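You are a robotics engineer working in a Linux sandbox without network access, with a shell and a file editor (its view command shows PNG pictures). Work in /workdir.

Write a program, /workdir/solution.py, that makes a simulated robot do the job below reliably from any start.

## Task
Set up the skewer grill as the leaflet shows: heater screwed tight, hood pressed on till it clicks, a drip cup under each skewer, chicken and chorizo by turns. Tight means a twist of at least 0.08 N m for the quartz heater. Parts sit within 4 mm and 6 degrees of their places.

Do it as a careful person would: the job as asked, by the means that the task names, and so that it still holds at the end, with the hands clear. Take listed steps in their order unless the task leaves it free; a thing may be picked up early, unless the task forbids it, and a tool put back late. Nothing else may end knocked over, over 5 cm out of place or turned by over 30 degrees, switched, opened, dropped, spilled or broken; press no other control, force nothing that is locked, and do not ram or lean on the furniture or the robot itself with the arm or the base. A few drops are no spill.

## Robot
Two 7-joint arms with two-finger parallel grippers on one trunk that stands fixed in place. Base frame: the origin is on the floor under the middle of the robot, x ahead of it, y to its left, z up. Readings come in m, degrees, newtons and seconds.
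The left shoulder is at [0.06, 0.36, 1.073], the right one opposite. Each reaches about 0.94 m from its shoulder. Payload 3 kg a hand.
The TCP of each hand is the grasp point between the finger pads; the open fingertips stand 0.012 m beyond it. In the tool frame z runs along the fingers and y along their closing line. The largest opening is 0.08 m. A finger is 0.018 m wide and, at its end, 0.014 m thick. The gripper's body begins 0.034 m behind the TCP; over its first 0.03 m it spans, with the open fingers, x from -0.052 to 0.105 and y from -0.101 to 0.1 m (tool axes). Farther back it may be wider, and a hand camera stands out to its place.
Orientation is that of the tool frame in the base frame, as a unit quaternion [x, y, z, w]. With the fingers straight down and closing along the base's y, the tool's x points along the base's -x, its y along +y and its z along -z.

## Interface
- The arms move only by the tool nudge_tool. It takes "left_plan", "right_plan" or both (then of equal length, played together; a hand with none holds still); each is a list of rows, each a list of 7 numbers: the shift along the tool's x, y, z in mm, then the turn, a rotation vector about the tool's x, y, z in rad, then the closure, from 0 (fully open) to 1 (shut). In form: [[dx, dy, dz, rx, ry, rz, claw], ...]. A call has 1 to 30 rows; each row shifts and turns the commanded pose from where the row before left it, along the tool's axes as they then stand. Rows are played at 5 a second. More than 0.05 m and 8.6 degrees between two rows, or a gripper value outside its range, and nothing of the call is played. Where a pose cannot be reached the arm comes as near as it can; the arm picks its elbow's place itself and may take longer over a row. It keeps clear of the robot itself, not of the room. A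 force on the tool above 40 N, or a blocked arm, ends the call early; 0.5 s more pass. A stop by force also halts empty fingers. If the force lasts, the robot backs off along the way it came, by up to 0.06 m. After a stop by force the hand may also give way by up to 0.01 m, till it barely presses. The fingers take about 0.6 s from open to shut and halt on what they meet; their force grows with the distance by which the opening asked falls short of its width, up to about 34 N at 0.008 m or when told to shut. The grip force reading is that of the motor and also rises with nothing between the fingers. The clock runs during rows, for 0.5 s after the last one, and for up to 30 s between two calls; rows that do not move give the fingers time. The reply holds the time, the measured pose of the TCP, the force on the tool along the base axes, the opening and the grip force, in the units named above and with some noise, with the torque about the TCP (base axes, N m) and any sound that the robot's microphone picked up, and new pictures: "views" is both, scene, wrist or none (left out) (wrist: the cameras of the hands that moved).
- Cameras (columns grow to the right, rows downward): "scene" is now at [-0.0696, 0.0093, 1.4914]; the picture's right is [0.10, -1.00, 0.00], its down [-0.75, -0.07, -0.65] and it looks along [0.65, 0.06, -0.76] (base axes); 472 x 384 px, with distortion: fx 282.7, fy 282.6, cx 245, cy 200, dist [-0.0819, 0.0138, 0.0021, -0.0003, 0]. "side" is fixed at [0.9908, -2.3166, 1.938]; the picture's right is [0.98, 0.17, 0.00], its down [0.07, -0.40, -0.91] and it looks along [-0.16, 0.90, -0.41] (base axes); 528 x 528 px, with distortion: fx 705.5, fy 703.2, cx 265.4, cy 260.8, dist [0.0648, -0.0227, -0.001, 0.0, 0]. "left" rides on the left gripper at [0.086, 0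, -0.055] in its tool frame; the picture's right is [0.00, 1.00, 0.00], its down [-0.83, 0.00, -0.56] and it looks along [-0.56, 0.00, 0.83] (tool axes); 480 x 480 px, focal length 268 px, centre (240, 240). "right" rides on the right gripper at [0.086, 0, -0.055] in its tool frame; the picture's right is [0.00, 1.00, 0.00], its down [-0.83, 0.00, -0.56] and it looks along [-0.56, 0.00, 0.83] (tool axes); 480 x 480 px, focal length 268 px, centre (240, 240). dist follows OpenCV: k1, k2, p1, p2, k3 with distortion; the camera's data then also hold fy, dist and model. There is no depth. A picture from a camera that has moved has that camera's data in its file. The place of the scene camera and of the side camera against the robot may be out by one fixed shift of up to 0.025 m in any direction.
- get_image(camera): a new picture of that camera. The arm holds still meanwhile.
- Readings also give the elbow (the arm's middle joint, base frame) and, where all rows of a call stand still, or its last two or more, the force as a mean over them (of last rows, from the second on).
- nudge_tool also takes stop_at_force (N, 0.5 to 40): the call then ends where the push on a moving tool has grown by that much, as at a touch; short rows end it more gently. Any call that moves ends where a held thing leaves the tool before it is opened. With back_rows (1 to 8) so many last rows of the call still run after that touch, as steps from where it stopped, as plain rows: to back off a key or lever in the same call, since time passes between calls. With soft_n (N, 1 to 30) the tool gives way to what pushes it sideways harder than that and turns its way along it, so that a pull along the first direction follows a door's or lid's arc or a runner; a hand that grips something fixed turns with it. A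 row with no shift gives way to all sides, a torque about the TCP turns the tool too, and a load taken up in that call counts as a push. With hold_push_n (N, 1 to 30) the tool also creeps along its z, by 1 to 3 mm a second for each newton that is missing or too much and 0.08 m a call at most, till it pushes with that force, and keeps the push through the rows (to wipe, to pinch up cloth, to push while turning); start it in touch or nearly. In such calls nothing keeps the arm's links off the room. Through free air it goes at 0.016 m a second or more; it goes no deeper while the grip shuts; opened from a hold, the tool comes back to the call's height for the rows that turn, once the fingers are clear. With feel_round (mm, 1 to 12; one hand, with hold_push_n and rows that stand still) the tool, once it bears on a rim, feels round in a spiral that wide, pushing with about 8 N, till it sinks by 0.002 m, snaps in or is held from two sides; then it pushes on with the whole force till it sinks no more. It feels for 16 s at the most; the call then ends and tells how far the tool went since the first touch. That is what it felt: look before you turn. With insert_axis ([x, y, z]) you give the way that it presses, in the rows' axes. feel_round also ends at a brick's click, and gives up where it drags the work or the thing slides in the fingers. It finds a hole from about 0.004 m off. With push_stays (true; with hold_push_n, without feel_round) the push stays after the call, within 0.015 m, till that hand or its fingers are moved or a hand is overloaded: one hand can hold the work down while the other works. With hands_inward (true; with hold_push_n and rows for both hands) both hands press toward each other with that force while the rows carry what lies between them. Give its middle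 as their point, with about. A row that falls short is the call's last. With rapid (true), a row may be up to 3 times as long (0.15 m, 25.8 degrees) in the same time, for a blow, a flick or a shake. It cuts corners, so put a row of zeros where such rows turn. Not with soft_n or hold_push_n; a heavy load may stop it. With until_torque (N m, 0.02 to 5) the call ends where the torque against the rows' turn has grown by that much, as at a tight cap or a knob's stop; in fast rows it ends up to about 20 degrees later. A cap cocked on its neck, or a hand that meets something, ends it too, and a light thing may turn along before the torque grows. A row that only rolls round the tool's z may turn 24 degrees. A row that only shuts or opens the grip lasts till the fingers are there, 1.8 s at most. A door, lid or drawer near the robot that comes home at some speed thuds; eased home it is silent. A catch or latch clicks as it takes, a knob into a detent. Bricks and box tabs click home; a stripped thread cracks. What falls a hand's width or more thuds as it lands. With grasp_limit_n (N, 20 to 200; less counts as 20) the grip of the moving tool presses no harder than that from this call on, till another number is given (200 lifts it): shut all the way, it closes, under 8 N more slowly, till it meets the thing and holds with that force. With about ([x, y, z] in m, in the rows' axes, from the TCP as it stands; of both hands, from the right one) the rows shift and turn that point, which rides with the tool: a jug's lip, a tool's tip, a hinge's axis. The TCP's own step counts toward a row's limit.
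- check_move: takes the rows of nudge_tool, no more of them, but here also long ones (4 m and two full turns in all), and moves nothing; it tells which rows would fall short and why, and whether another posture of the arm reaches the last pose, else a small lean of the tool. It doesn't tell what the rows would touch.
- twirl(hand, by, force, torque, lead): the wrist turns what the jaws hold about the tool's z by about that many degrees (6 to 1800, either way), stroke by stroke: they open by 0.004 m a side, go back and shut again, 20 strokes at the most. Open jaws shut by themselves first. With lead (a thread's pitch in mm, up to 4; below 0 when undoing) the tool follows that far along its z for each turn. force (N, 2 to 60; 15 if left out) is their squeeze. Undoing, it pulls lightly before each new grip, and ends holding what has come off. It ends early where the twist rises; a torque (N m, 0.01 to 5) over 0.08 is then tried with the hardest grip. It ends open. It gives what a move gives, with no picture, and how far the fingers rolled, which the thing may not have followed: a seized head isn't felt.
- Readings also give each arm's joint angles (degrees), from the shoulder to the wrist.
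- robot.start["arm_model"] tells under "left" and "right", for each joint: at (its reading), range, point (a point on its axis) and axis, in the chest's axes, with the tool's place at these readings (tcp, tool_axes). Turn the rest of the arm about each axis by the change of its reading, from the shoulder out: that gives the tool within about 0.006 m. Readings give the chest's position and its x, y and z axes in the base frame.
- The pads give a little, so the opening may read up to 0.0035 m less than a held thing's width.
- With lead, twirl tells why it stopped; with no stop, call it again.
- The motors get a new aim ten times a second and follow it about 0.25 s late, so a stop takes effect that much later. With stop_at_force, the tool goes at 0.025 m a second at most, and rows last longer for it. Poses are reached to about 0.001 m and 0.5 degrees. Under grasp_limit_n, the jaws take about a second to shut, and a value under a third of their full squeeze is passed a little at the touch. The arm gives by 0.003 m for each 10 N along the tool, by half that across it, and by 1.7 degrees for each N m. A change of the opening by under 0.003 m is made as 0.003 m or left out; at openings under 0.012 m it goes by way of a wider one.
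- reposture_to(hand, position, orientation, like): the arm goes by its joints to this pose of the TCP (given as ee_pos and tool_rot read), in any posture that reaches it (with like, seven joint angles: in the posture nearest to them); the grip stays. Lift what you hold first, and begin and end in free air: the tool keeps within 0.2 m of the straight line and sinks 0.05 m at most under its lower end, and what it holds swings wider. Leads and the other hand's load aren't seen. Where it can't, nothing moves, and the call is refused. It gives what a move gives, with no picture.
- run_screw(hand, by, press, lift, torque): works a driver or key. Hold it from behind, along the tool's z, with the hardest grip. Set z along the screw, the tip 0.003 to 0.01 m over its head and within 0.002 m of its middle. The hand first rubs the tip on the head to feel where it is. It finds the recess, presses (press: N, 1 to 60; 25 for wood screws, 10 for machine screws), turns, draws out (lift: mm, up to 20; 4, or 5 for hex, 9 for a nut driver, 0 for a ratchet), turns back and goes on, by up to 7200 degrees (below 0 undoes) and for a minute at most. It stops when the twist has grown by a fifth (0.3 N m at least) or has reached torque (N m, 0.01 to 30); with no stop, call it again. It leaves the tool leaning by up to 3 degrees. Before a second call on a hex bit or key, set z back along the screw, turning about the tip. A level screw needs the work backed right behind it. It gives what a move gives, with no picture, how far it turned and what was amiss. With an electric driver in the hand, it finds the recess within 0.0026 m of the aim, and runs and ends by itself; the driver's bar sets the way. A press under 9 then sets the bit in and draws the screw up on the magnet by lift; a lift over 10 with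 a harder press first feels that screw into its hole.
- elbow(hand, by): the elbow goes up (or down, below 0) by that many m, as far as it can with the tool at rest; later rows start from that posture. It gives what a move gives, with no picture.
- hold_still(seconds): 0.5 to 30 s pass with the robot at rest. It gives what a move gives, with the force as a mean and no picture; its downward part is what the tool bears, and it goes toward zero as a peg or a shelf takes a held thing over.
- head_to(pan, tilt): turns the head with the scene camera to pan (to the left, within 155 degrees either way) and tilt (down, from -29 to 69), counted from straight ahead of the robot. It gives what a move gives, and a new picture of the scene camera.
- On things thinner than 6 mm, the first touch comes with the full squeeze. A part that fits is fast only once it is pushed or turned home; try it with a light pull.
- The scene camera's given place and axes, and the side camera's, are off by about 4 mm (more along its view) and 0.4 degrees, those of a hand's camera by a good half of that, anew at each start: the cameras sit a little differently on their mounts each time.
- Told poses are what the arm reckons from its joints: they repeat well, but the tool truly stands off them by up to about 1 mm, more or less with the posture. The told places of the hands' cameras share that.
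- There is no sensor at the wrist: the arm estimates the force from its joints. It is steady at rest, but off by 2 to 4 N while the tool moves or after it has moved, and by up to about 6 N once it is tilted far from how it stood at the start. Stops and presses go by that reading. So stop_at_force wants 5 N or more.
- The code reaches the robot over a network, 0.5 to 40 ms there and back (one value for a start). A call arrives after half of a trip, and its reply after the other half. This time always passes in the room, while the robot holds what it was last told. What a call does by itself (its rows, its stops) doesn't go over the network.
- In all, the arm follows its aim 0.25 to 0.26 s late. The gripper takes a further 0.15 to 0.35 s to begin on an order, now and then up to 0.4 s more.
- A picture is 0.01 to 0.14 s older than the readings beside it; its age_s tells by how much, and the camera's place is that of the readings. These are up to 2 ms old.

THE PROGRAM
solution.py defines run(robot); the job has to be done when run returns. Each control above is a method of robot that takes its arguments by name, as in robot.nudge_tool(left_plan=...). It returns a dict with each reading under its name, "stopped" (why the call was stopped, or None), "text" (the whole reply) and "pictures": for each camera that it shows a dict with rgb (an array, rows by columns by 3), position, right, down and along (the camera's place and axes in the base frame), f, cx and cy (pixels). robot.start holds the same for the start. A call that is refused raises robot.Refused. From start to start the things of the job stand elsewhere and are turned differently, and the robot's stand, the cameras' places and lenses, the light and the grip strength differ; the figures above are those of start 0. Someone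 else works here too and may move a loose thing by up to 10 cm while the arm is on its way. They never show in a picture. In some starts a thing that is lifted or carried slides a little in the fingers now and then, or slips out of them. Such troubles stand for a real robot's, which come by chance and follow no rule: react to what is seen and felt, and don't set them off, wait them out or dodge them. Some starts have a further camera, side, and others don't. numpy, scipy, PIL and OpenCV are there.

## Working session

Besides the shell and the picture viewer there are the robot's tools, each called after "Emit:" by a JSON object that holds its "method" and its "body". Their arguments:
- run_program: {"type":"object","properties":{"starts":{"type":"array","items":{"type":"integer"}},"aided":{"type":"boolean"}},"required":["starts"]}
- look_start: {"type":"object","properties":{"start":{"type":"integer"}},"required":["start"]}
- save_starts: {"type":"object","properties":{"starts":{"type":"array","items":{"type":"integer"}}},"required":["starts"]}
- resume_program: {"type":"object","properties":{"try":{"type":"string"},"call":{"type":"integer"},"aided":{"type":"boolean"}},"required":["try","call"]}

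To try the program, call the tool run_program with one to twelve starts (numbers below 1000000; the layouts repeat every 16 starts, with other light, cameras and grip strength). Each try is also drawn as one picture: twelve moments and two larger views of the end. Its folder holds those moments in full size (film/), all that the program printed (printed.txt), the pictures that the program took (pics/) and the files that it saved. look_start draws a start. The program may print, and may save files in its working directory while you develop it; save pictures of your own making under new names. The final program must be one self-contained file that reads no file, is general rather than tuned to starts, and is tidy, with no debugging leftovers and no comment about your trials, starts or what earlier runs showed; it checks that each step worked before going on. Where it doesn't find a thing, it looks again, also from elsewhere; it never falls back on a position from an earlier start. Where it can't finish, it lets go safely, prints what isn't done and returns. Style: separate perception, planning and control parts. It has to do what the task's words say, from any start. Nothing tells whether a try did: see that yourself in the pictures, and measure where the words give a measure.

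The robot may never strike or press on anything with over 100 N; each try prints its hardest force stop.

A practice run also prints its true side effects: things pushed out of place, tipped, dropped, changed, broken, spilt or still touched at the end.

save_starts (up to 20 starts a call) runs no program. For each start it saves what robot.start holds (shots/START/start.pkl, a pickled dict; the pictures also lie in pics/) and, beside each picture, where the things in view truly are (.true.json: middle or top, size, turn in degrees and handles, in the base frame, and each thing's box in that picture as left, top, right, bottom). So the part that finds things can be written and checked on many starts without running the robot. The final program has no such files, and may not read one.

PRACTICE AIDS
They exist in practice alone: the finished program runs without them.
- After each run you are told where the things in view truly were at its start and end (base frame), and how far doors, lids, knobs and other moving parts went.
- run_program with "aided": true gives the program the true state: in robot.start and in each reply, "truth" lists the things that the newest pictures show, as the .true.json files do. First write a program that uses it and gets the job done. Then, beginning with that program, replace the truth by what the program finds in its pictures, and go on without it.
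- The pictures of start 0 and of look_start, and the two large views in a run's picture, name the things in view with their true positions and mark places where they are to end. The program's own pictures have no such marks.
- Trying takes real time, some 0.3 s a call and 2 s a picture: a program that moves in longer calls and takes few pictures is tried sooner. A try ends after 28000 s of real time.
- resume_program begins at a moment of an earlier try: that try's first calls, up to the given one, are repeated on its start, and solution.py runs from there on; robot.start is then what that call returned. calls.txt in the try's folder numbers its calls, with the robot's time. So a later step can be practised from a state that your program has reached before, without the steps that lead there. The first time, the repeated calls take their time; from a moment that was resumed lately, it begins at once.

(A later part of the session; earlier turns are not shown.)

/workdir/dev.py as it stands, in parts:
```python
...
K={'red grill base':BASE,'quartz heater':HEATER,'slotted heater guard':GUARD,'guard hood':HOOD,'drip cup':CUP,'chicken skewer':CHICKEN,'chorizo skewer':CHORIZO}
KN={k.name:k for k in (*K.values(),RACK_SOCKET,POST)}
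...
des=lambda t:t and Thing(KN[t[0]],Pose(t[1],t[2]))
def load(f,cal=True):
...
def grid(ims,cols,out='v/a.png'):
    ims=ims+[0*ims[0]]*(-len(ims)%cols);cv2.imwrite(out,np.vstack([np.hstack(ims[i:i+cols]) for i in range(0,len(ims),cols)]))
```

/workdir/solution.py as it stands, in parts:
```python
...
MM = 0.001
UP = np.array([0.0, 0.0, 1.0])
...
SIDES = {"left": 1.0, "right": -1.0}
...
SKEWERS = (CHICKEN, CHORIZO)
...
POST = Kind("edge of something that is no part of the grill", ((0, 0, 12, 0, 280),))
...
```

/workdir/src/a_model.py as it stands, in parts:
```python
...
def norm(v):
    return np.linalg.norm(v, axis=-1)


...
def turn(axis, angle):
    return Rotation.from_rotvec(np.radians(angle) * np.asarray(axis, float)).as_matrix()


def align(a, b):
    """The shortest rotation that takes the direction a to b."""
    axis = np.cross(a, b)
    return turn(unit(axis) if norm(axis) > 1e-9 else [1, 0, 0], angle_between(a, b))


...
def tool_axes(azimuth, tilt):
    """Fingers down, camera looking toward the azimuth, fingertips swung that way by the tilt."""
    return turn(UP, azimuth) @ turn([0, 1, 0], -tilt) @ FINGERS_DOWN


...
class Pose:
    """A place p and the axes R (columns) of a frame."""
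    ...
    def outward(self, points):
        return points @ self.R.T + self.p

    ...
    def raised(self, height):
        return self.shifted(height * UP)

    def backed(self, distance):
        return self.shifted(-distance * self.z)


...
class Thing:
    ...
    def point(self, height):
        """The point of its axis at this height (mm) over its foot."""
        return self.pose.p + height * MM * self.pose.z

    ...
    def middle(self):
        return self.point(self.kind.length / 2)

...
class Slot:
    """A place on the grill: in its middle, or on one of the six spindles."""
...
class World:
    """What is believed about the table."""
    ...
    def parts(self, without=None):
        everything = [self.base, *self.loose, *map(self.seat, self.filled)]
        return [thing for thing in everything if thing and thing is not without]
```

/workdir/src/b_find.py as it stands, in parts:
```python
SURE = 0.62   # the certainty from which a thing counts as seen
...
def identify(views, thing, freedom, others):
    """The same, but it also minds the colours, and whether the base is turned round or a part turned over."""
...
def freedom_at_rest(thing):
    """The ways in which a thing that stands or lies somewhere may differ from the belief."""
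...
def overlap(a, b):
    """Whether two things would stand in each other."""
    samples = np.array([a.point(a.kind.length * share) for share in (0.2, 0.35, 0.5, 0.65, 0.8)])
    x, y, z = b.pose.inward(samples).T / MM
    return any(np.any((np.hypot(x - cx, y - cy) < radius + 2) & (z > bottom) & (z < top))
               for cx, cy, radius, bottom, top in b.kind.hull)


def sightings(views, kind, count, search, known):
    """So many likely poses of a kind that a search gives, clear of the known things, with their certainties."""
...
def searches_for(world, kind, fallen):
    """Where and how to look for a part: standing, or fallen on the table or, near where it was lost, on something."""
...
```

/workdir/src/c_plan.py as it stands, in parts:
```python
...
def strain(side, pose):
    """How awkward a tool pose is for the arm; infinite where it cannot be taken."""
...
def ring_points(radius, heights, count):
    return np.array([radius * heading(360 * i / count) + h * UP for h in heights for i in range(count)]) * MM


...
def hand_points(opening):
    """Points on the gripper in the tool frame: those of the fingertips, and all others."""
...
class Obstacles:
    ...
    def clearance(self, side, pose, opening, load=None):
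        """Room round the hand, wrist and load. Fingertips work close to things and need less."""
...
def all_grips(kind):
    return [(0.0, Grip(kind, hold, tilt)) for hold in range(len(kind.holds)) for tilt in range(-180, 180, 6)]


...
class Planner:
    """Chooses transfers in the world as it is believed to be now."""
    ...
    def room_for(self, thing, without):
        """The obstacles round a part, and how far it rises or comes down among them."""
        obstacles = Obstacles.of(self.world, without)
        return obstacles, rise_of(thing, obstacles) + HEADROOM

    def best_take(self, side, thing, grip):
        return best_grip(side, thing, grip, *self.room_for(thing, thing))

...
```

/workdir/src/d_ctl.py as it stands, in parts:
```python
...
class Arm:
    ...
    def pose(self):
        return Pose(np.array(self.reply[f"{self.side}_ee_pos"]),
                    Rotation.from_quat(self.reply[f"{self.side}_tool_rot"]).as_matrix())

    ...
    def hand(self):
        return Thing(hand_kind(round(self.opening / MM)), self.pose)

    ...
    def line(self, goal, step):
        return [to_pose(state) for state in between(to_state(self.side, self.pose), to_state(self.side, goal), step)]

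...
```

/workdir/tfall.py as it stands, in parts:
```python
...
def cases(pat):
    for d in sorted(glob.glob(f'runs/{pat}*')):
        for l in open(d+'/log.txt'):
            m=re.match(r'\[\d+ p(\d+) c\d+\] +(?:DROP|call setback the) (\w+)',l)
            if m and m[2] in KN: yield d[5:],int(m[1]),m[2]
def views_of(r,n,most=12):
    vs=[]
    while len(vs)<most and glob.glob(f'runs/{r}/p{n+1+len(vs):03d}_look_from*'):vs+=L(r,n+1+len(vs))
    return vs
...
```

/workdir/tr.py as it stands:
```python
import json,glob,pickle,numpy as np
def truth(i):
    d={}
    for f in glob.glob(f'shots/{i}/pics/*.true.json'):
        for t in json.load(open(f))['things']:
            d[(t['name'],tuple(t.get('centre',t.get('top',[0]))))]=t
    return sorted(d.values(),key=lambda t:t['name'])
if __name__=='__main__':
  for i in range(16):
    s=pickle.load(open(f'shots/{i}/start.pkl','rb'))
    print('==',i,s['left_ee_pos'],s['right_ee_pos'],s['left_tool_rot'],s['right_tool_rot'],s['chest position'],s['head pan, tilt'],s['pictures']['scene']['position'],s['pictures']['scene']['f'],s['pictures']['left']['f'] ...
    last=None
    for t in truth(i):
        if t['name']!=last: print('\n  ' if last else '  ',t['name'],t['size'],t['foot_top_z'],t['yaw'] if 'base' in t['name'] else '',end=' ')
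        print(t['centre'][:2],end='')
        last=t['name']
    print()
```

```bash
cd /workdir && cat tfall.py; echo -----; cat dev.py; echo -----; cat tplan.py | head -50; ls runs | tail -30; du -sh runs; df -h . | tail -1
```

```text
from dev import *
import dev,re,resource
from multiprocessing import Pool
def cases(pat):
    for d in sorted(glob.glob(f'runs/{pat}*')):
        for l in open(d+'/log.txt'):
            m=re.match(r'\[\d+ p(\d+) c\d+\] +(?:DROP|call setback the) (\w+)',l)
            if m and m[2] in KN: yield d[5:],int(m[1]),m[2]
def views_of(r,n,most=12):
    vs=[]
    while len(vs)<most and glob.glob(f'runs/{r}/p{n+1+len(vs):03d}_look_from*'):vs+=L(r,n+1+len(vs))
    return vs
def one(c):
    r,n,k=c;k=KN[k];vs=views_of(r,n);w=vs[0].w;T=[x for v in vs for x in v.d['truth'] if x['name'] in K]
    near=lambda t:min([x for x in T if K[x['name']] is t.kind],key=lambda x:norm(t.middle-x['centre']),default=dict(centre=[0,0,0],tilt=0))
    w.loose=[t for t in w.loose if norm(t.middle-near(t)['centre'])<0.012]
    out=f'{r} p{n} {k.name} v{len(vs)}:';t0=time.time()
    for fallen in (0,1):
        tr=[s for se in searches_for(w,k,fallen) for s in sightings(vs,k,5,se,w.parts())]
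        tr=[s for s in tr if s[0].bottom>w.table-.008 and not any(overlap(s[0],t) for t in w.parts())];tr.sort(key=lambda s:-s[1])
        if tr and tr[0][1]>SURE:break
    if not tr:return out+' none'
    t,c=tr[0];x=near(t);out+=f' {c:.2f} err {((t.middle-x["centre"])/MM).round()} lean {t.lean:.0f}/{x["tilt"]}'
    t,c=identify(vs,t,freedom_at_rest(t),w.parts());out+=f' again {c:.2f} {((t.middle-x["centre"])/MM).round()}'
    f=[(s[1],s[0].lean) for s in tr if norm(s[0].middle-near(s[0])['centre'])>0.03][:1]
    return out+f' false {np.round(f,2)} {time.time()-t0:.0f}s {resource.getrusage(0).ru_maxrss//1000}MB'
if __name__=='__main__':
    with Pool(2) as p:
        for o in p.imap(one,[c for c in cases(sys.argv[1]) if len(sys.argv)<3 or c[2] in sys.argv[2:]]):print(o,flush=True)
-----
import os
os.environ['OMP_NUM_THREADS']=os.environ['OPENBLAS_NUM_THREADS']='1'
import glob,pickle,time,sys
for f in ('a_model','b_see','b_find','c_plan'):
    exec(compile(open(f'/workdir/src/{f}.py').read(),f'/workdir/src/{f}.py','exec'))
np.set_printoptions(suppress=True,precision=2,linewidth=200)
K={'red grill base':BASE,'quartz heater':HEATER,'slotted heater guard':GUARD,'guard hood':HOOD,'drip cup':CUP,'chicken skewer':CHICKEN,'chorizo skewer':CHORIZO}
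KN={k.name:k for k in (*K.values(),RACK_SOCKET,POST)}
RUNS=sorted(glob.glob('runs/009*')+glob.glob('runs/010*'));I3=np.eye(3);NOM=Pose(np.zeros(3))
MOUNT=pickle.load(open('mounts.pkl','rb')) if os.path.exists('mounts.pkl') else {}
des=lambda t:t and Thing(KN[t[0]],Pose(t[1],t[2]))
def load(f,cal=True):
    f=glob.glob(f)[0];d=pickle.load(open(f,'rb'));h=list(d['pictures'])[0]
    tl=lambda h:Pose(np.array(d[h+'_ee_pos']),Rotation.from_quat(d[h+'_tool_rot']).as_matrix())
    m=d.get('mount',MOUNT.get((os.path.dirname(f),h))) if cal else None
    v=View(d['pictures'][h],tl(h),d[h+'_gripper_width'],Pose(*m) if m else NOM,[Thing(hand_kind(round(d[OTHER[h]+'_gripper_width']/MM)),tl(OTHER[h]))] if 'world' in d else []);v.d=d;v.h=h;v.f=f;v.T=[]
    for t in d.get('truth',[]):
        if t['name'] in K:
            th=Thing(K[t['name']],Pose(np.r_[t['centre'][:2],t['centre'][2]-t['size'][2]/2],turn(UP,t['yaw'])));th.t=t;v.T.append(th)
    v.base=([t for t in v.T if t.kind is BASE]+[None])[0]
    if 'world' in d:
        w=v.w=World();x=d['world'];w.base=des(x['base']);w.table=x['table'];w.filled=[Slot(KN[a],b) for a,b in x['filled']];w.bare=x['bare']
        for n in('loose','sockets','posts'):setattr(w,n,[des(t) for t in x[n]])
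        w.edges=x.get('edges',np.array([[-1,0,.52],[1,0,-1.11],[0,1,-.6],[0,-1,-.7]]));w.lost_at=x.get('lost_at')
        v.held=[des(t) for t in d['held']]
    return v
def L(run,*ns): return [load(f'runs/{run}/p{n:03d}*') for n in ns]
def draw(v,things,sc=2,text='',crop=None,occl=True,at=None):
    im=cv2.resize(np.ascontiguousarray(v.d['pictures'][v.h]['rgb'][...,::-1]),None,fx=sc,fy=sc,interpolation=cv2.INTER_CUBIC)
    for t in things:
        if not t.kind.shape:
            a,b=(v.project(np.array([t.pose.p,t.point(t.kind.length)]))*sc).astype(int);cv2.line(im,tuple(a),tuple(b),(255,0,255),1);continue
        eye=t.pose.inward(v.pose.p);P=surface_of(t.kind).edges(eye,2.5*norm(eye)/v.focal)[0];P=t.pose.outward(P)
        if occl:P=P[v.shows(P,[o for o in things if o is not t and o.kind.shape])]
        for u in v.project(P): cv2.circle(im,tuple((((u+.5)*sc-.5)*16).round().astype(int)),int(5*sc),(0,255,255),-1,cv2.LINE_AA,4)
    if crop:
        c=((v.project(things[0].middle if at is None else np.array(at)))*sc).astype(int).clip(crop,int(480*sc)-crop);im=im[c[1]-crop:c[1]+crop,c[0]-crop:c[0]+crop]
    im=im[::-1,::-1].copy();cv2.putText(im,text or v.f[5:],(5,18),0,0.5,(255,255,0),1);return im
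def grid(ims,cols,out='v/a.png'):
    ims=ims+[0*ims[0]]*(-len(ims)%cols);cv2.imwrite(out,np.vstack([np.hstack(ims[i:i+cols]) for i in range(0,len(ims),cols)]))
-----
from dev import *
from tr import truth
from multiprocessing import Pool
def mkworld(i):
    w=World();w.table=0.74;w.edges=np.array([[-1,0,.52],[1,0,-1.11],[0,1,-.6],[0,-1,-.7]])
    for t in truth(i):
        th=Thing(K[t['name']],Pose(np.r_[t['centre'][:2],t['foot_top_z'][0]],turn(UP,t['yaw'])))
        if th.kind is BASE:w.base=th
        else:w.loose.append(th)
        if 'skewer' in t['name']: w.sockets.append(Thing(RACK_SOCKET,Pose(np.r_[t['centre'][:2],0.74])))
    for p in [np.array([0.95+0.1*y,y,.74]) for y in np.arange(-.3,.04,.02)]+[np.array([x,.61,.74]) for x in np.arange(.7,1.1,.02)]:
        w.posts.append(Thing(POST,Pose(p,align(UP,unit(UP+0.35*unit(p*[1,1,0]))))))
    return w
def mkbare(w):
    o=Obstacles.of(w);w.bare=[p for x in np.arange(.58,1.0,.03) for y in np.arange(-.6,.55,.03) for p in [np.array([x,y,.74])] if o.distance(p[None],False)>0.05]
def sim(w,slots=SLOTS,route=True,verbose=False):
    out='';ok=True
    for s in slots:
      for n in range(5):
        if s in w.filled:break
        mkbare(w);t0=time.time();p=Planner(w).toward(s);t1=time.time()
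        if p is None or n==4: out+=f'  {s} NONE {t1-t0:.0f}s\n';ok=False;w.filled.append(s);break
        a=p.take.tool_pose(p.thing,0.74);b=p.put.tool_pose(p.target,0.74);w.loose.remove(p.thing);o=Obstacles.of(w);k=s.kind
        idle=plan_watch(w,OTHER[p.side],[a,a.raised(.15),b,b.raised(.15)]);r=[a.p]
        if route:r=Router(w,p.side,p.take.width,Thing(hand_kind(80),idle),Thing(k,a.inverse()@p.thing.pose)).route(a.raised(rise_of(p.thing,o)),b.raised((k.entry*MM if p.slot or k in SKEWERS and p.target.lean<8 else 0)+HEADROOM))
        if p.cost>5 or not r or verbose or not p.slot:out+=f'  {str(s):22} {"" if p.slot else f"PARK lean {p.thing.lean:.0f}>{p.target.lean:.0f} at {p.target.middle}"} {p.cost:5.1f} {p.side:5} hold {p.take.hold} tilt {p.take.tilt} short {p.take.short} early {p.early} az {p.take.azimuth} {p.put.azimuth} {t1-t0:.1f}s {time.time()-t1:.1f}s '+(' '.join(str((x[:3]*100).round().astype(int)) for x in r) if r else 'NO ROUTE')+'\n'
        ok&=bool(r)
        w.add(resting(k,np.r_[p.target.middle[:2],.74],0,0) if round(p.target.lean) in k.rights else p.target)
    return ok,out
def one(i): w=mkworld(i);return f'== {i} {w.base.pose.p}\n'+sim(w,verbose=len(sys.argv)<4)[1]
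if __name__=='__main__':
    with Pool(2) as p:print(''.join(p.map(one,list(map(int,sys.argv[1:])))))
010_start5
010_start6
010_start9
011_start3
012_start0
012_start7
013_start0
013_start1
013_start2
013_start7
014_start1
014_start10
014_start11
014_start12
014_start13
014_start14
014_start3
014_start4
014_start5
014_start6
014_start8
014_start9
015_start12
015_start14
015_start15
015_start16
015_start18
015_start19
015_start4
015_start9
5.5G	runs
/dev/vda        252G  7.0G   75G   9% /
```

```bash
cd /workdir && cat tr.py; cat > tcases.py <<'EOF'
# builds worlds with a fallen part as perceived in the drop runs
from tfall import *
def one(c):
    r,n,k=c;k=KN[k];vs=views_of(r,n);w=vs[0].w;T=[x for v in vs for x in v.d['truth'] if x['name'] in K]
    near=lambda t:min([x for x in T if K[x['name']] is t.kind],key=lambda x:norm(t.middle-x['centre']),default=dict(centre=[0,0,0],tilt=0))
    w.loose=[t for t in w.loose if norm(t.middle-near(t)['centre'])<0.012]
    tr=[s for se in searches_for(w,k,1) for s in sightings(vs,k,5,se,w.parts())]
    tr=[s for s in tr if s[0].bottom>w.table-.008 and not any(overlap(s[0],t) for t in w.parts())];tr.sort(key=lambda s:-s[1])
    if not tr or tr[0][1]<SURE:return None
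    t=identify(vs,tr[0][0],freedom_at_rest(tr[0][0]),w.parts())[0];ser=lambda t:(t.kind.name,t.pose.p,t.pose.R)
    x=dict(vs[0].d['world']);x['loose']=[ser(t) for t in w.loose if t.lean<8]+[ser(t)];x['edges']=w.edges
    return f'{r} p{n}',x
if __name__=='__main__':
    with Pool(2) as p:R=[x for x in p.map(one,[c for pat in sys.argv[1:] for c in cases(pat)],1) if x]
    old=dict(pickle.load(open('cases.pkl','rb'))) if os.path.exists('cases.pkl') else {}
    pickle.dump(list({**old,**dict(R)}.items()),open('cases.pkl','wb'));print(len(R))
EOF
time python tcases.py 013 014 015
python - <<'EOF'
from tr import truth
import numpy as np
for i in range(16):
    T=truth(i);b=[t for t in T if 'base' in t['name']][0];S=np.array([t['centre'] for t in T if 'skewer' in t['name']])
    print(i,np.round(b['centre'][:2],3),'rack',S[:,:2].min(0),S[:,:2].max(0))
EOF
```

```text
import json,glob,pickle,numpy as np
def truth(i):
    d={}
    for f in glob.glob(f'shots/{i}/pics/*.true.json'):
        for t in json.load(open(f))['things']:
            d[(t['name'],tuple(t.get('centre',t.get('top',[0]))))]=t
    return sorted(d.values(),key=lambda t:t['name'])
if __name__=='__main__':
  for i in range(16):
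    s=pickle.load(open(f'shots/{i}/start.pkl','rb'))
    print('==',i,s['left_ee_pos'],s['right_ee_pos'],s['left_tool_rot'],s['right_tool_rot'],s['chest position'],s['head pan, tilt'],s['pictures']['scene']['position'],s['pictures']['scene']['f'],s['pictures']['left']['f'])
    last=None
    for t in truth(i):
        if t['name']!=last: print('\n  ' if last else '  ',t['name'],t['size'],t['foot_top_z'],t['yaw'] if 'base' in t['name'] else '',end=' ')
        print(t['centre'][:2],end='')
        last=t['name']
    print()
51
0 [ 0.712 -0.048] rack [ 0.754 -0.39 ] [ 0.826 -0.251]
1 [ 0.672 -0.056] rack [ 0.754 -0.39 ] [ 0.826 -0.251]
2 [ 0.734 -0.049] rack [ 0.754 -0.39 ] [ 0.826 -0.25 ]
3 [ 0.699 -0.047] rack [ 0.754 -0.39 ] [ 0.826 -0.251]
4 [ 0.701 -0.031] rack [ 0.754 -0.39 ] [ 0.826 -0.251]
5 [ 0.704 -0.052] rack [ 0.754 -0.39 ] [ 0.826 -0.251]
6 [ 0.679 -0.041] rack [ 0.754 -0.39 ] [ 0.826 -0.251]
7 [ 0.717 -0.061] rack [ 0.754 -0.39 ] [ 0.826 -0.251]
8 [ 0.737 -0.072] rack [ 0.754 -0.39 ] [ 0.826 -0.251]
9 [ 0.691 -0.059] rack [ 0.754 -0.39 ] [ 0.826 -0.251]
10 [ 0.717 -0.047] rack [ 0.754 -0.39 ] [ 0.826 -0.25 ]
11 [ 0.678 -0.068] rack [ 0.754 -0.39 ] [ 0.826 -0.251]
12 [ 0.71  -0.066] rack [ 0.754 -0.39 ] [ 0.826 -0.251]
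13 [ 0.685 -0.077] rack [ 0.754 -0.39 ] [ 0.826 -0.251]
14 [ 0.697 -0.065] rack [ 0.754 -0.39 ] [ 0.826 -0.251]
15 [ 0.731 -0.068] rack [ 0.754 -0.39 ] [ 0.826 -0.251]
real	9m30.419s
user	18m34.817s
sys	0m2.202s
```

```bash
cd /workdir && cat >> dev.py <<'EOF'
def world_of(x):
    w=World();w.base=des(x['base']);w.table=x['table'];w.filled=[Slot(KN[a],b) for a,b in x['filled']];w.bare=x['bare'];w.edges=x['edges']
    for n in('loose','sockets','posts'):setattr(w,n,[des(t) for t in x[n]])
    return w
def top(w,text='',extra=(),sc=700,hand=None):
    im=np.full((int(.55*sc),int(.7*sc),3),255,np.uint8);px=lambda p:tuple(np.round([(0.2-p[1])*sc,(1.03-p[0])*sc]).astype(int))
    col={'base':(150,150,255),'chicken':(0,180,220),'chorizo':(0,0,200),'rack socket':(200,200,200)}
    for t in sorted([*w.sockets,*w.posts,*w.parts(),*extra],key=lambda t:(t.lean>8 and t.kind is not POST,t.pose.p[2])):
        for x,y,r,b,tp in t.kind.hull:
            P=t.pose.outward(ring_points(r,(b,min(tp,60) if t.kind is POST else tp),24)+np.array([x,y,0])*MM)
            cv2.polylines(im,[cv2.convexHull(np.array([px(p) for p in P]))],True,col.get(t.kind.name,(90,90,90)),1+(t.lean>8 and t.kind is not POST))
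    if hand:
        for p in hand.outward(np.vstack(hand_points(0.026))):cv2.circle(im,px(p),0,(255,0,0))
    cv2.line(im,px([.52,1]),px([.52,-1]),(0,150,0));cv2.putText(im,text,(3,14),0,.45,(0,0,0));return im
EOF
cat > t.py <<'EOF'
from dev import *
C=pickle.load(open('cases.pkl','rb'));ims=[]
for n,x in C:
    w=world_of(x);t=w.loose[-1]
    if t.kind in SKEWERS:
        p=Planner(w);b=min((p.best_take(s,t,g)[0] for s in SIDES for _,g in all_grips(t.kind)))
        ims.append(top(w,f'{n} {t.lean:.0f} z{t.middle[2]*1000:.0f} c{b:.0f}',sc=480))
grid(ims,6);print(len(ims))
EOF
time python t.py
```

```text
26
real	0m18.682s
user	0m18.595s
sys	0m0.048s
```

View /workdir/v/a.png

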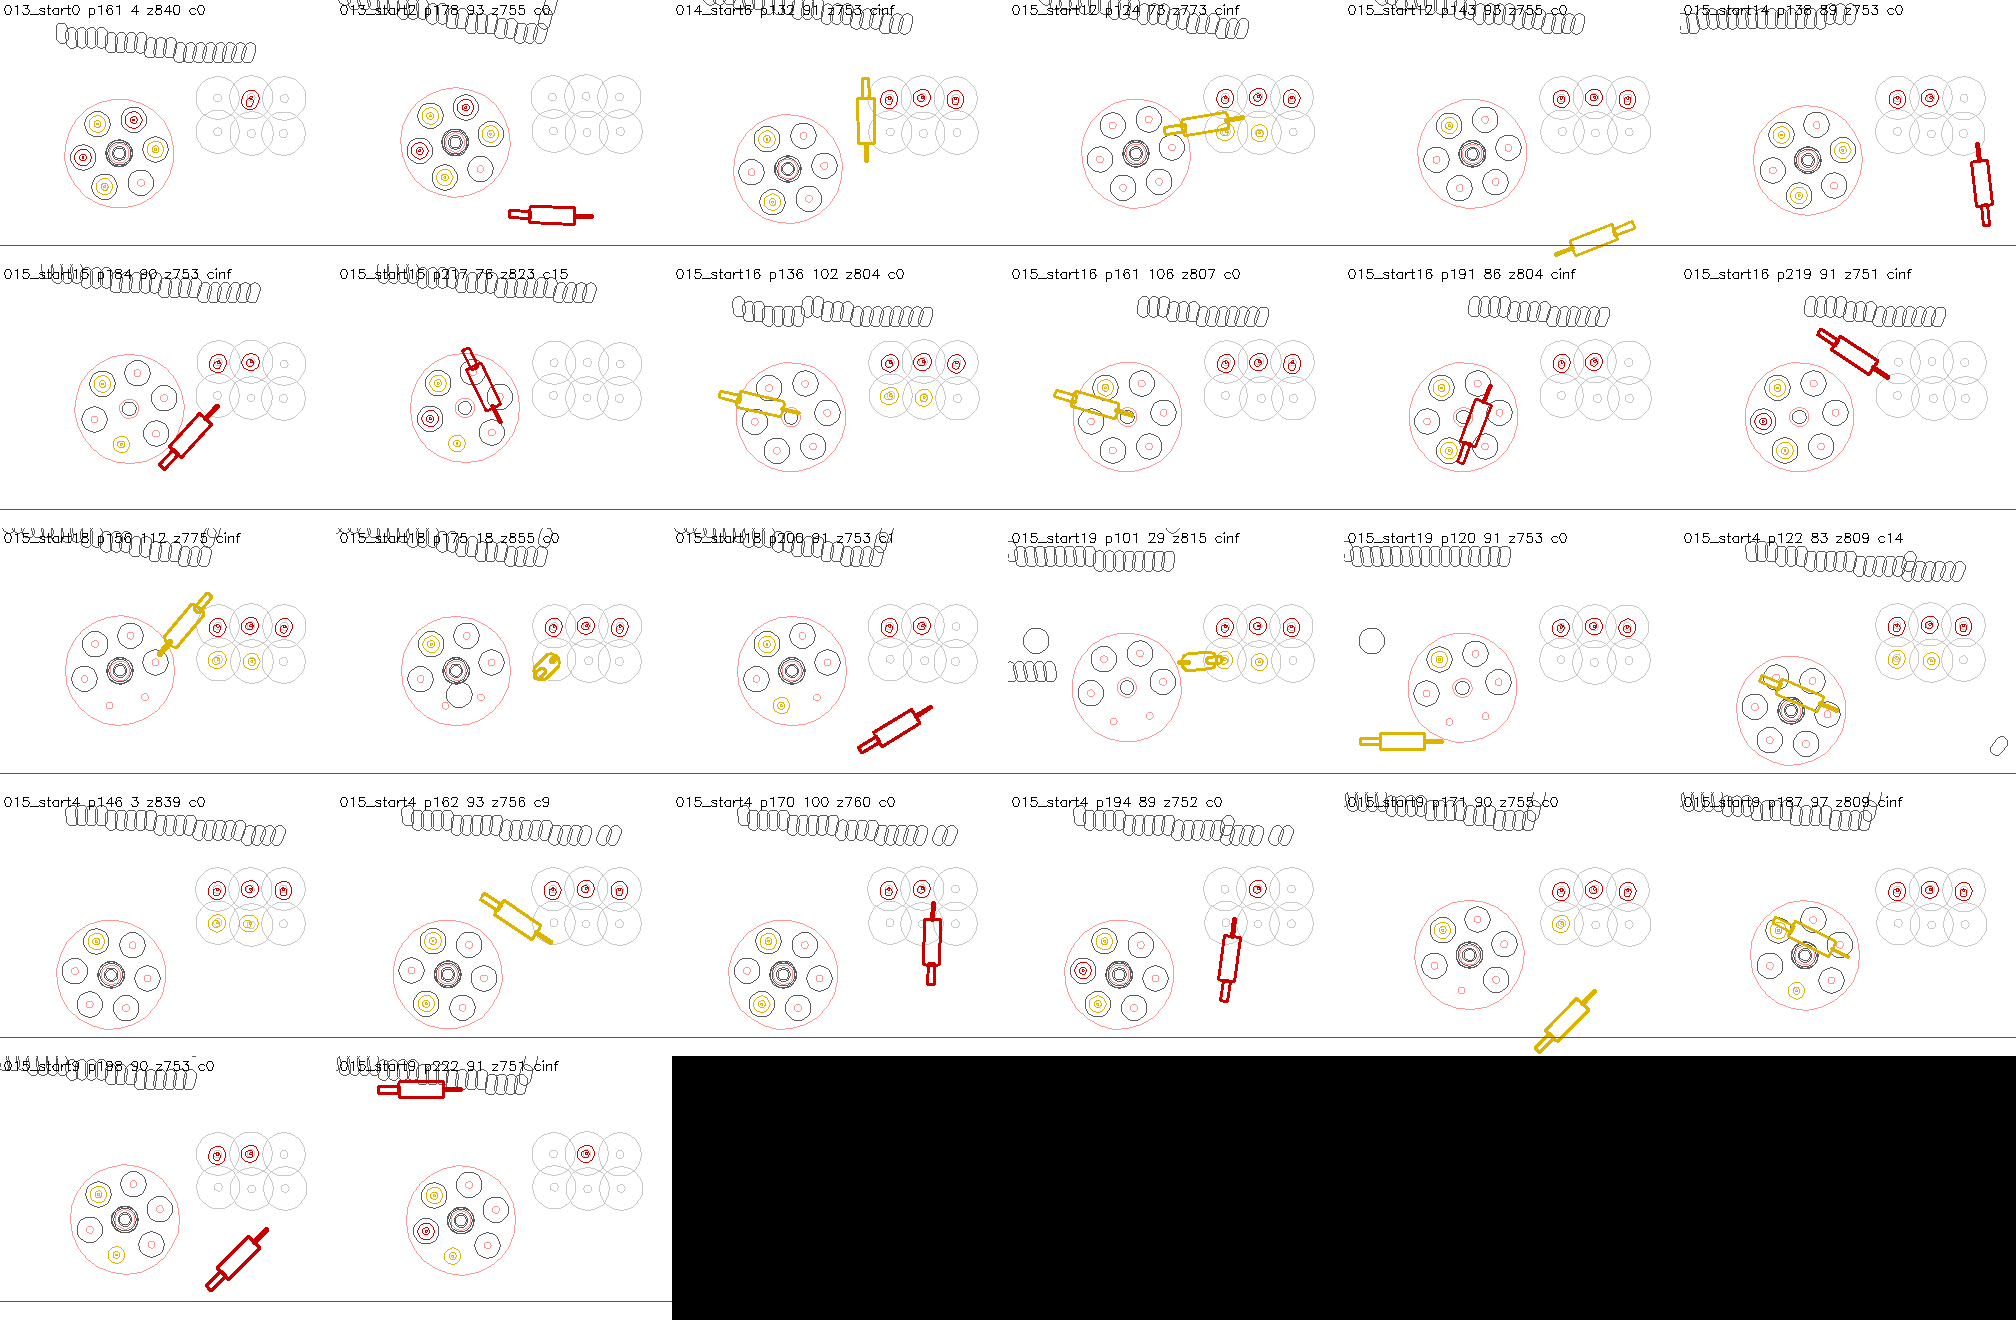

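```bash
cd /workdir && cat > t.py <<'EOF'
from dev import *
import dev
from multiprocessing import Pool
C=pickle.load(open('cases.pkl','rb'))
def poses(t,h,w,table,backs=(0,),yaws=(0,)):
    up=align(UP,t.pose.z)
    for tilt in range(-180,180,6):
      for az in range(0,360,6):
        R0=up@tool_axes(az,tilt)
        if R0[2,2]>-.5 or abs(R0[2,1])>.7:continue
        for yaw in yaws:
          R=turn(UP,yaw)@R0
          for b in backs:
            p=Pose(t.point(h),R).backed(b);low=p.outward(hand_points(round(w,3))[0])[:,2].min()
            r=max(table+.0025-low,0)
            if r+b>.009:continue
            yield p.raised(r)
def one(c):
    n,x=c;w=world_of(x);t=w.loose[-1]
    if t.kind not in SKEWERS:return ''
    p=Planner(w);b=min((p.best_take(s,t,g)[0] for s in SIDES for _,g in all_grips(t.kind)))
    if b<8:return ''
    o,rise=p.room_for(t,t);out=f'{n} c{b:.0f} rise {rise:.2f}:'
    for name,hs,wd,backs,yaws in (('handle',(157,),.026,(0,),(0,)),('h+',(150,157,166),.024,(0,.007),(0,)),('rod',(22,),.016,(0,),(0,)),('rod+',(10,18,26),.014,(0,.007),(0,)),('food',(50,70,90,110,120),.04,(0,.007),(0,)),('hyaw',(160,),.03,(0,.007),(-20,20)),('ryaw',(18,),.02,(0,.007),(-20,20))):
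        best=-1
        for h in hs:
          for q in poses(t,h,wd,w.table,backs,yaws):
            for s in SIDES:
                if strain(s,q)<np.inf and o.clearance(s,q,wd)>best:
                    best=max(best,min(o.clearance(s,a,wd) for a in (q,q.backed(.07),q.raised(.02))))
        out+=f' {name} {best*1000:.0f}'
    return out+'\n'
with Pool(2) as p:print(''.join(p.map(one,C,1)))
EOF
time python t.py
```

```text
014_start6 p132 cinf rise 0.06: handle -8 h+ -6 rod 1 rod+ 9 food -1 hyaw -1 ryaw 13
015_start12 p124 cinf rise 0.22: handle -13 h+ -2 rod -17 rod+ -9 food 8 hyaw -8 ryaw -10
015_start15 p184 cinf rise 0.09: handle -23 h+ -14 rod -1 rod+ 3 food 2 hyaw -23 ryaw 3
015_start15 p217 c15 rise 0.06: handle 16 h+ 23 rod -6 rod+ 9 food 7 hyaw 16 ryaw 4
015_start16 p191 cinf rise 0.18: handle -18 h+ -17 rod -5 rod+ -0 food -8 hyaw -16 ryaw 7
015_start16 p219 cinf rise 0.06: handle -10 h+ -10 rod -3 rod+ -4 food 1 hyaw -5 ryaw -1
015_start18 p156 cinf rise 0.06: handle -25 h+ -19 rod 11 rod+ 15 food 5 hyaw -1000 ryaw 5
015_start19 p101 cinf rise 0.10: handle -4 h+ 3 rod 3 rod+ 6 food 24 hyaw 5 ryaw 5
015_start4 p122 c14 rise 0.18: handle 6 h+ 30 rod -16 rod+ -9 food 5 hyaw 22 ryaw -8
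015_start4 p162 c9 rise 0.06: handle 2 h+ 5 rod 2 rod+ 13 food 5 hyaw 11 ryaw 8
015_start9 p187 cinf rise 0.21: handle -22 h+ -19 rod -4 rod+ 22 food -1 hyaw -18 ryaw 11
015_start9 p222 cinf rise 0.08: handle -1000 h+ -1000 rod -1000 rod+ -1000 food -1000 hyaw -1000 ryaw -1000

real	1m4.357s
user	2m0.098s
sys	0m0.041s
```

```bash
cd /workdir && for f in runs/01[2345]*/log.txt; do echo "== $f $(grep -c TRANSFER $f)"; grep -E "TRANSFER|call setback the|NEW" $f | grep -B1 -A1 "call setback the" | sed -E 's/ +/ /g; s/\.[0-9]( |\])/\1/g' | cut -c1-140; done
```

```text
== runs/012_start0/log.txt 2
[299 p38 c101] TRANSFER guard left cost 2 from [952 162 808] lean 0 to [711 -48 854] lean 0 hold 0 tilt 50 short 0 az 344>328 early 0.0
[327 p40 c116] call setback the guard left the fingers [950 161 897]
[388 p52 c144] NEW guard [978 295 764] lean 91 az 80 err [ 0 0 -1] tilt 92
== runs/012_start7/log.txt 12
[707 p98 c274] TRANSFER cup on spindle 1 left cost 2 from [706 225 746] lean 1 to [ 689 -132 790] lean 0 hold 0 tilt 15 short 0 az 0>16 earl
[742 p100 c289] call setback the cup left the fingers [ 701 124 1011]
[772 p106 c304] NEW cup [694 159 746] lean 0 az 151 err [-0 -0 -1] tilt 180
== runs/013_start0/log.txt 18
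[436 p64 c180] TRANSFER cup on spindle 3 left cost 3 from [654 142 749. ] lean 0 to [772 -2 791] lean 0 hold 0 tilt 20 short 0 az 336>264 ea
[466 p66 c191] call setback the cup left the fingers [654 143 772]
[492 p72 c205] NEW cup [658 146 748] lean 0 az 130 err [-0 -0 0] tilt 0
--
[974 p159 c458] TRANSFER chorizo on spindle 6 right cost 0 from [ 827 -320 839] lean 2 to [650 -92 873] lean 0 hold 0 tilt 15 short 0 az 6>2
[988 p161 c469] call setback the chorizo left the fingers [ 750 -284 933]
[1016 p167 c483] TRANSFER chorizo on spindle 6 right cost 0 from [ 822. -320 840] lean 4 to [650 -94 874] lean 0 hold 0 tilt 15 short 0 az 0
== runs/013_start1/log.txt 6
== runs/013_start2/log.txt 18
[664 p104 c291] TRANSFER cup on spindle 4 left cost 1 from [718 361 748] lean 0 to [716 26 792] lean 0 hold 0 tilt 25 short 0 az 0>300 early
[686 p106 c301] call setback the cup left the fingers [701 279 784]
[715 p112 c315] NEW cup [705. 289 748] lean 0 az -152 err [ 0. -0 0] tilt 0
--
[1038 p176 c493] TRANSFER chorizo on spindle 6 right cost 0 from [ 829 -318 840] lean 2 to [679. -99 874] lean 0 hold 0 tilt 15 short 0 az 6
[1051 p178 c502] call setback the chorizo left the fingers [ 741 -278 942. ]
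[1080 p184 c516] TRANSFER chorizo on spindle 6 right cost 5 from [ 582 -247 750] lean 88 to [ 678 -100 875] lean 0 hold 0 tilt 55 short 0 az
== runs/013_start7/log.txt 16
[692 p104 c299] TRANSFER cup on spindle 5 left cost 1 from [796 144 745] lean 0 to [634 -6 791] lean 0 hold 0 tilt 25 short 0 az 342>312 ear
[710 p106 c310] call setback the cup left the fingers [713 142 780. ]
[738 p112 c324] NEW cup [762 144. 746] lean 0 az -117 err [-0 1. -1] tilt 0
== runs/014_start1/log.txt 16
[337 p50 c132] TRANSFER cup on spindle 2 right cost 3 from [654 141 746] lean 0 to [ 728 -104 791] lean 0 hold 0 tilt 20 short 0 az 324>144 
[377 p52 c144] call setback the cup left the fingers [666 143. 797]
[409 p58 c158] NEW cup [658 146 746] lean 0 az -141 err [-0 -0 -1] tilt 0
== runs/014_start10/log.txt 15
== runs/014_start11/log.txt 18
== runs/014_start12/log.txt 0
== runs/014_start13/log.txt 15
== runs/014_start14/log.txt 0
== runs/014_start3/log.txt 16
== runs/014_start4/log.txt 0
== runs/014_start5/log.txt 16
[399 p56 c154] TRANSFER cup on spindle 2 right cost 6 from [687 143 749] lean 0 to [776. -72 791] lean 0 hold 0 tilt 20 short 0 az 336>114 e
[437 p58 c168] call setback the cup left the fingers [709. 130 869]
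[471 p64 c182] NEW cup [680 144 748] lean 0 az 158 err [-0 0 0] tilt 0
== runs/014_start6/log.txt 14
[256 p32 c84] TRANSFER guard left cost 1 from [952 230 809] lean 0 to [678 -40 854. ] lean 0 hold 0 tilt 50 short 0 az 354>330 early 0.0
[276 p34 c94] call setback the guard left the fingers [897 228 893]
[306 p40 c108] NEW guard [933 229 810] lean 0 az 150 err [-0 -1 0] tilt 0
--
[471 p66 c186] TRANSFER cup on spindle 3 left cost 3 from [621 338 748] lean 0 to [741 3 791] lean 0 hold 0 tilt 25 short 0 az 0>240 early 0
[502 p68 c197] call setback the cup left the fingers [642 212 779]
[537 p74 c212] NEW cup [642 234 748] lean 0 az 137 err [ 0 -0 0] tilt 0
--
[886 p130 c385] TRANSFER chicken on spindle 1 right cost 0 from [ 755 -251 840] lean 2 to [ 685 -116 873] lean 0 hold 0 tilt 15 short 0 az 1
[899 p132 c394] call setback the chicken left the fingers [ 698 -204 926]
[927 p138 c408] NEW chicken [ 782 -203 751] lean 90 az 1 err [ 2 -0 -2] tilt 90
== runs/014_start8/log.txt 17
== runs/014_start9/log.txt 0
== runs/015_start12/log.txt 18
== runs/015_start14/log.txt 20
== runs/015_start15/log.txt 22
== runs/015_start16/log.txt 17
== runs/015_start18/log.txt 20
[177 p26 c62] TRANSFER heater left cost 0 from [861 140 803] lean 0 to [734. -49 857] lean 0 hold 0 tilt 30 short 0 az 12>330 early 0.0
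[200 p28 c72] call setback the heater left the fingers [806 129 890]
[226 p34 c86] NEW heater [847 136 803] lean 0 az -163 err [ 0 -0 -0] tilt 0
== runs/015_start19/log.txt 15
== runs/015_start4/log.txt 20
== runs/015_start9/log.txt 25
```

```bash
cd /workdir && for s in 14 9 19 18; do echo "== $s"; grep -E "TRANSFER|SHORT|Setback|elbow|other arm" runs/015_start$s/log.txt | grep -B2 -A1 -E "SHORT|other arm" | sed -E 's/ +/ /g; s/\.[0-9]( |\]|,)/\1/g' | cut -c1-330 | head -16; done; grep -c SHORT runs/01[34]*/log.txt | grep -v ":0"
```

```text
== 14
[495 p74 c212] TRANSFER cup on spindle 1 right cost 5 from [691 125 747] lean 0 to [ 718 -137 792] lean 0 hold 0 tilt 25 short 0 az 324>84 early 0.008
[511 p74 c215] left {'like': [0, 10, 0, 115, 0, 55, 0]} elbow [0.1548, 0.3908, 1.3841] [0.1541, 0.3889, 1.3839] [-70, 6, 72, 122, 10, 52, -82] None 
[520 p74 c218] SHORT right hand out of reach, approached as far as the arm can row 2 (row 2: the arm would meet the other arm; short by 0.004 m and 0 degrees) [31, 50, 26, 53, -46, 80, 93]
[521 p74 c219] SHORT right hand out of reach, approached as far as the arm can row 1 (row 1: the arm would meet the other arm; short by 0.005 m and 0 degrees) [31, 50, 26, 53, -46, 80, 93]
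[521 p74 c220] SHORT right hand out of reach, approached as far as the arm can row 1 (row 1: the arm would meet the other arm; short by 0.005 m and 0 degrees) [31, 50, 26, 53, -46, 80, 93]
[522 p74 c221] SHORT right hand out of reach, approached as far as the arm can row 1 (row 1: the arm would meet the other arm; short by 0.005 m and 0 degrees) [31, 50, 26, 53, -46, 80, 93]
[523 p74 c222] SHORT right hand out of reach, approached as far as the arm can row 1 (row 1: the arm would meet the other arm; short by 0.005 m and 0 degrees) [31, 50, 26, 53, -46, 80, 93]
[524 p74 c223] SHORT right hand out of reach, approached as far as the arm can row 1 (row 1: the arm would meet the other arm; short by 0.005 m and 0 degrees) [31, 50, 26, 53, -46, 80, 93]
[524 p74 c224] SHORT right hand out of reach, approached as far as the arm can row 1 (row 1: the arm would meet the other arm; short by 0.005 m and 0 degrees) [31, 50, 26, 53, -46, 80, 93]
Setback in putting on the cup on spindle 1: the arm does not reach its aim
== 9
[696 p111 c314] TRANSFER cup to table left cost 0 from [691. 340 748] lean 0 to [580. 80. 748] lean 0 hold 0 tilt 15 short 0 az 0>330 early 0.0
[742 p119 c334] TRANSFER cup on spindle 1 right cost 3 from [579 80 748] lean 0 to [ 711 -132 791] lean 0 hold 0 tilt 25 short 0 az 348>90 early 0.0
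[785 p121 c347] SHORT right hand out of reach, approached as far as the arm can row 3 (row 3: joint 5, 6 at its end (1 is at the shoulder); short by 0.011 m and 3 degrees) [1, 41, 15, 91, -163, -33, 115]
[787 p123 c350] SHORT right hand out of reach, approached as far as the arm can row 2 (row 2: joint 5, 6 at its end (1 is at the shoulder); short by 0.008 m and 1 degrees) [1, 43, 14, 89, -163, -32, 114]
[788 p123 c351] SHORT right hand out of reach, approached as far as the arm can row 3 (row 3: joint 5, 6 at its end (1 is at the shoulder); short by 0.007 m and 1 degrees) [1, 44, 14, 87, -162, -32, 114]
[789 p123 c352] SHORT right hand out of reach, approached as far as the arm can row 2 (row 2: joint 5, 6 at its end (1 is at the shoulder); short by 0.006 m and 1 degrees) [1, 44, 14, 87, -162, -32, 114]
[790 p123 c353] SHORT right hand out of reach, approached as far as the arm can row 2 (row 2: joint 5, 6 at its end (1 is at the shoulder); short by 0.006 m and 1 degrees) [2, 45, 14, 85, -162, -33, 114]
Setback in putting on the cup on spindle 1: the arm does not reach its aim
[794 p123 c354] SHORT right hand out of reach, approached as far as the arm can row 12 (row 12: joint 6, 7 at its end (1 is at the shoulder); short by 0.005 m and 1 degrees) [59, 44, -44, 100, -111, -32, 119]
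[796 p123 c356] right {'by': 0.1} elbow [0.2227, -0.1498, 1.2629] [0.2227, -0.1498, 1.2629] [66, 44, -54, 109, -103, -32, 119] None 
[798 p123 c357] SHORT right hand out of reach, approached as far as the arm can row 3 (row 3: joint 6, 7 at its end (1 is at the shoulder); short by 0.005 m and 1 degrees) [68, 46, -55, 109, -100, -32, 118]
[799 p123 c358] SHORT right hand out of reach, approached as far as the arm can row 3 (row 3: joint 6, 7 at its end (1 is at the shoulder); short by 0.004 m and 1 degrees) [70, 47, -57, 110, -97, -32, 119]
[800 p123 c359] SHORT right hand out of reach, approached as far as the arm can row 3 (row 3: joint 6, 7 at its end (1 is at the shoulder); short by 0.005 m and 1 degrees) [72, 48, -58, 111, -95, -32, 119]
[801 p123 c360] SHORT right hand out of reach, approached as far as the arm can row 3 (row 3: joint 6, 7 at its end (1 is at the shoulder); short by 0.004 m and 1 degrees) [73, 49, -59, 112, -91, -32, 118]
[802 p123 c361] SHORT right hand out of reach, approached as far as the arm can row 2 (row 2: joint 6, 7 at its end (1 is at the shoulder); short by 0.004 m and 1 degrees) [74, 50, -59, 112, -90, -32, 119]
[803 p123 c362] SHORT right hand out of reach, approached as far as the arm can row 3 (row 3: joint 6, 7 at its end (1 is at the shoulder); short by 0.005 m and 1 degrees) [76, 51, -60, 113, -87, -32, 118]
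== 19
Setback in putting on the chicken on spindle 5: the chicken was let go
[961 p132 c361] TRANSFER chicken on spindle 5 left cost 3 from [586 80 752] lean 90 to [627 -18 873] lean 0 hold 0 tilt 55 short 0 az 84>318 early 0.0
[1041 p138 c384] SHORT left hand out of reach, approached as far as the arm can row 2 (row 2: joint 6 at its end (1 is at the shoulder); short by 0.009 m and 0 degrees) [-0, 32, 35, 130, -0, -33, -20]
[1041 p140 c386] TRANSFER chorizo on spindle 4 right cost 0 from [ 822 -388 840] lean 2 to [686 29. 873] lean 0 hold 0 tilt 15 short 0 az 6>12 early 0.0
== 18
Setback in putting on the cup on spindle 2: the cup was let go
[613 p86 c243] TRANSFER cup on spindle 2 right cost 7 from [664 138 747] lean 0 to [806 -71 791] lean 0 hold 0 tilt 25 short 0 az 342>108 early 0.008
[693 p92 c267] SHORT right hand out of reach, approached as far as the arm can row 1 (row 1: the arm is stretched; short by 0.003 m and 0 degrees) [4, 84, 44, 27, -21, 75, -89]
[698 p96 c274] TRANSFER cup on spindle 3 left cost 3 from [623 325 746] lean 0 to [788 3 791] lean 0 hold 0 tilt 25 short 0 az 354>276 early 0.016
```

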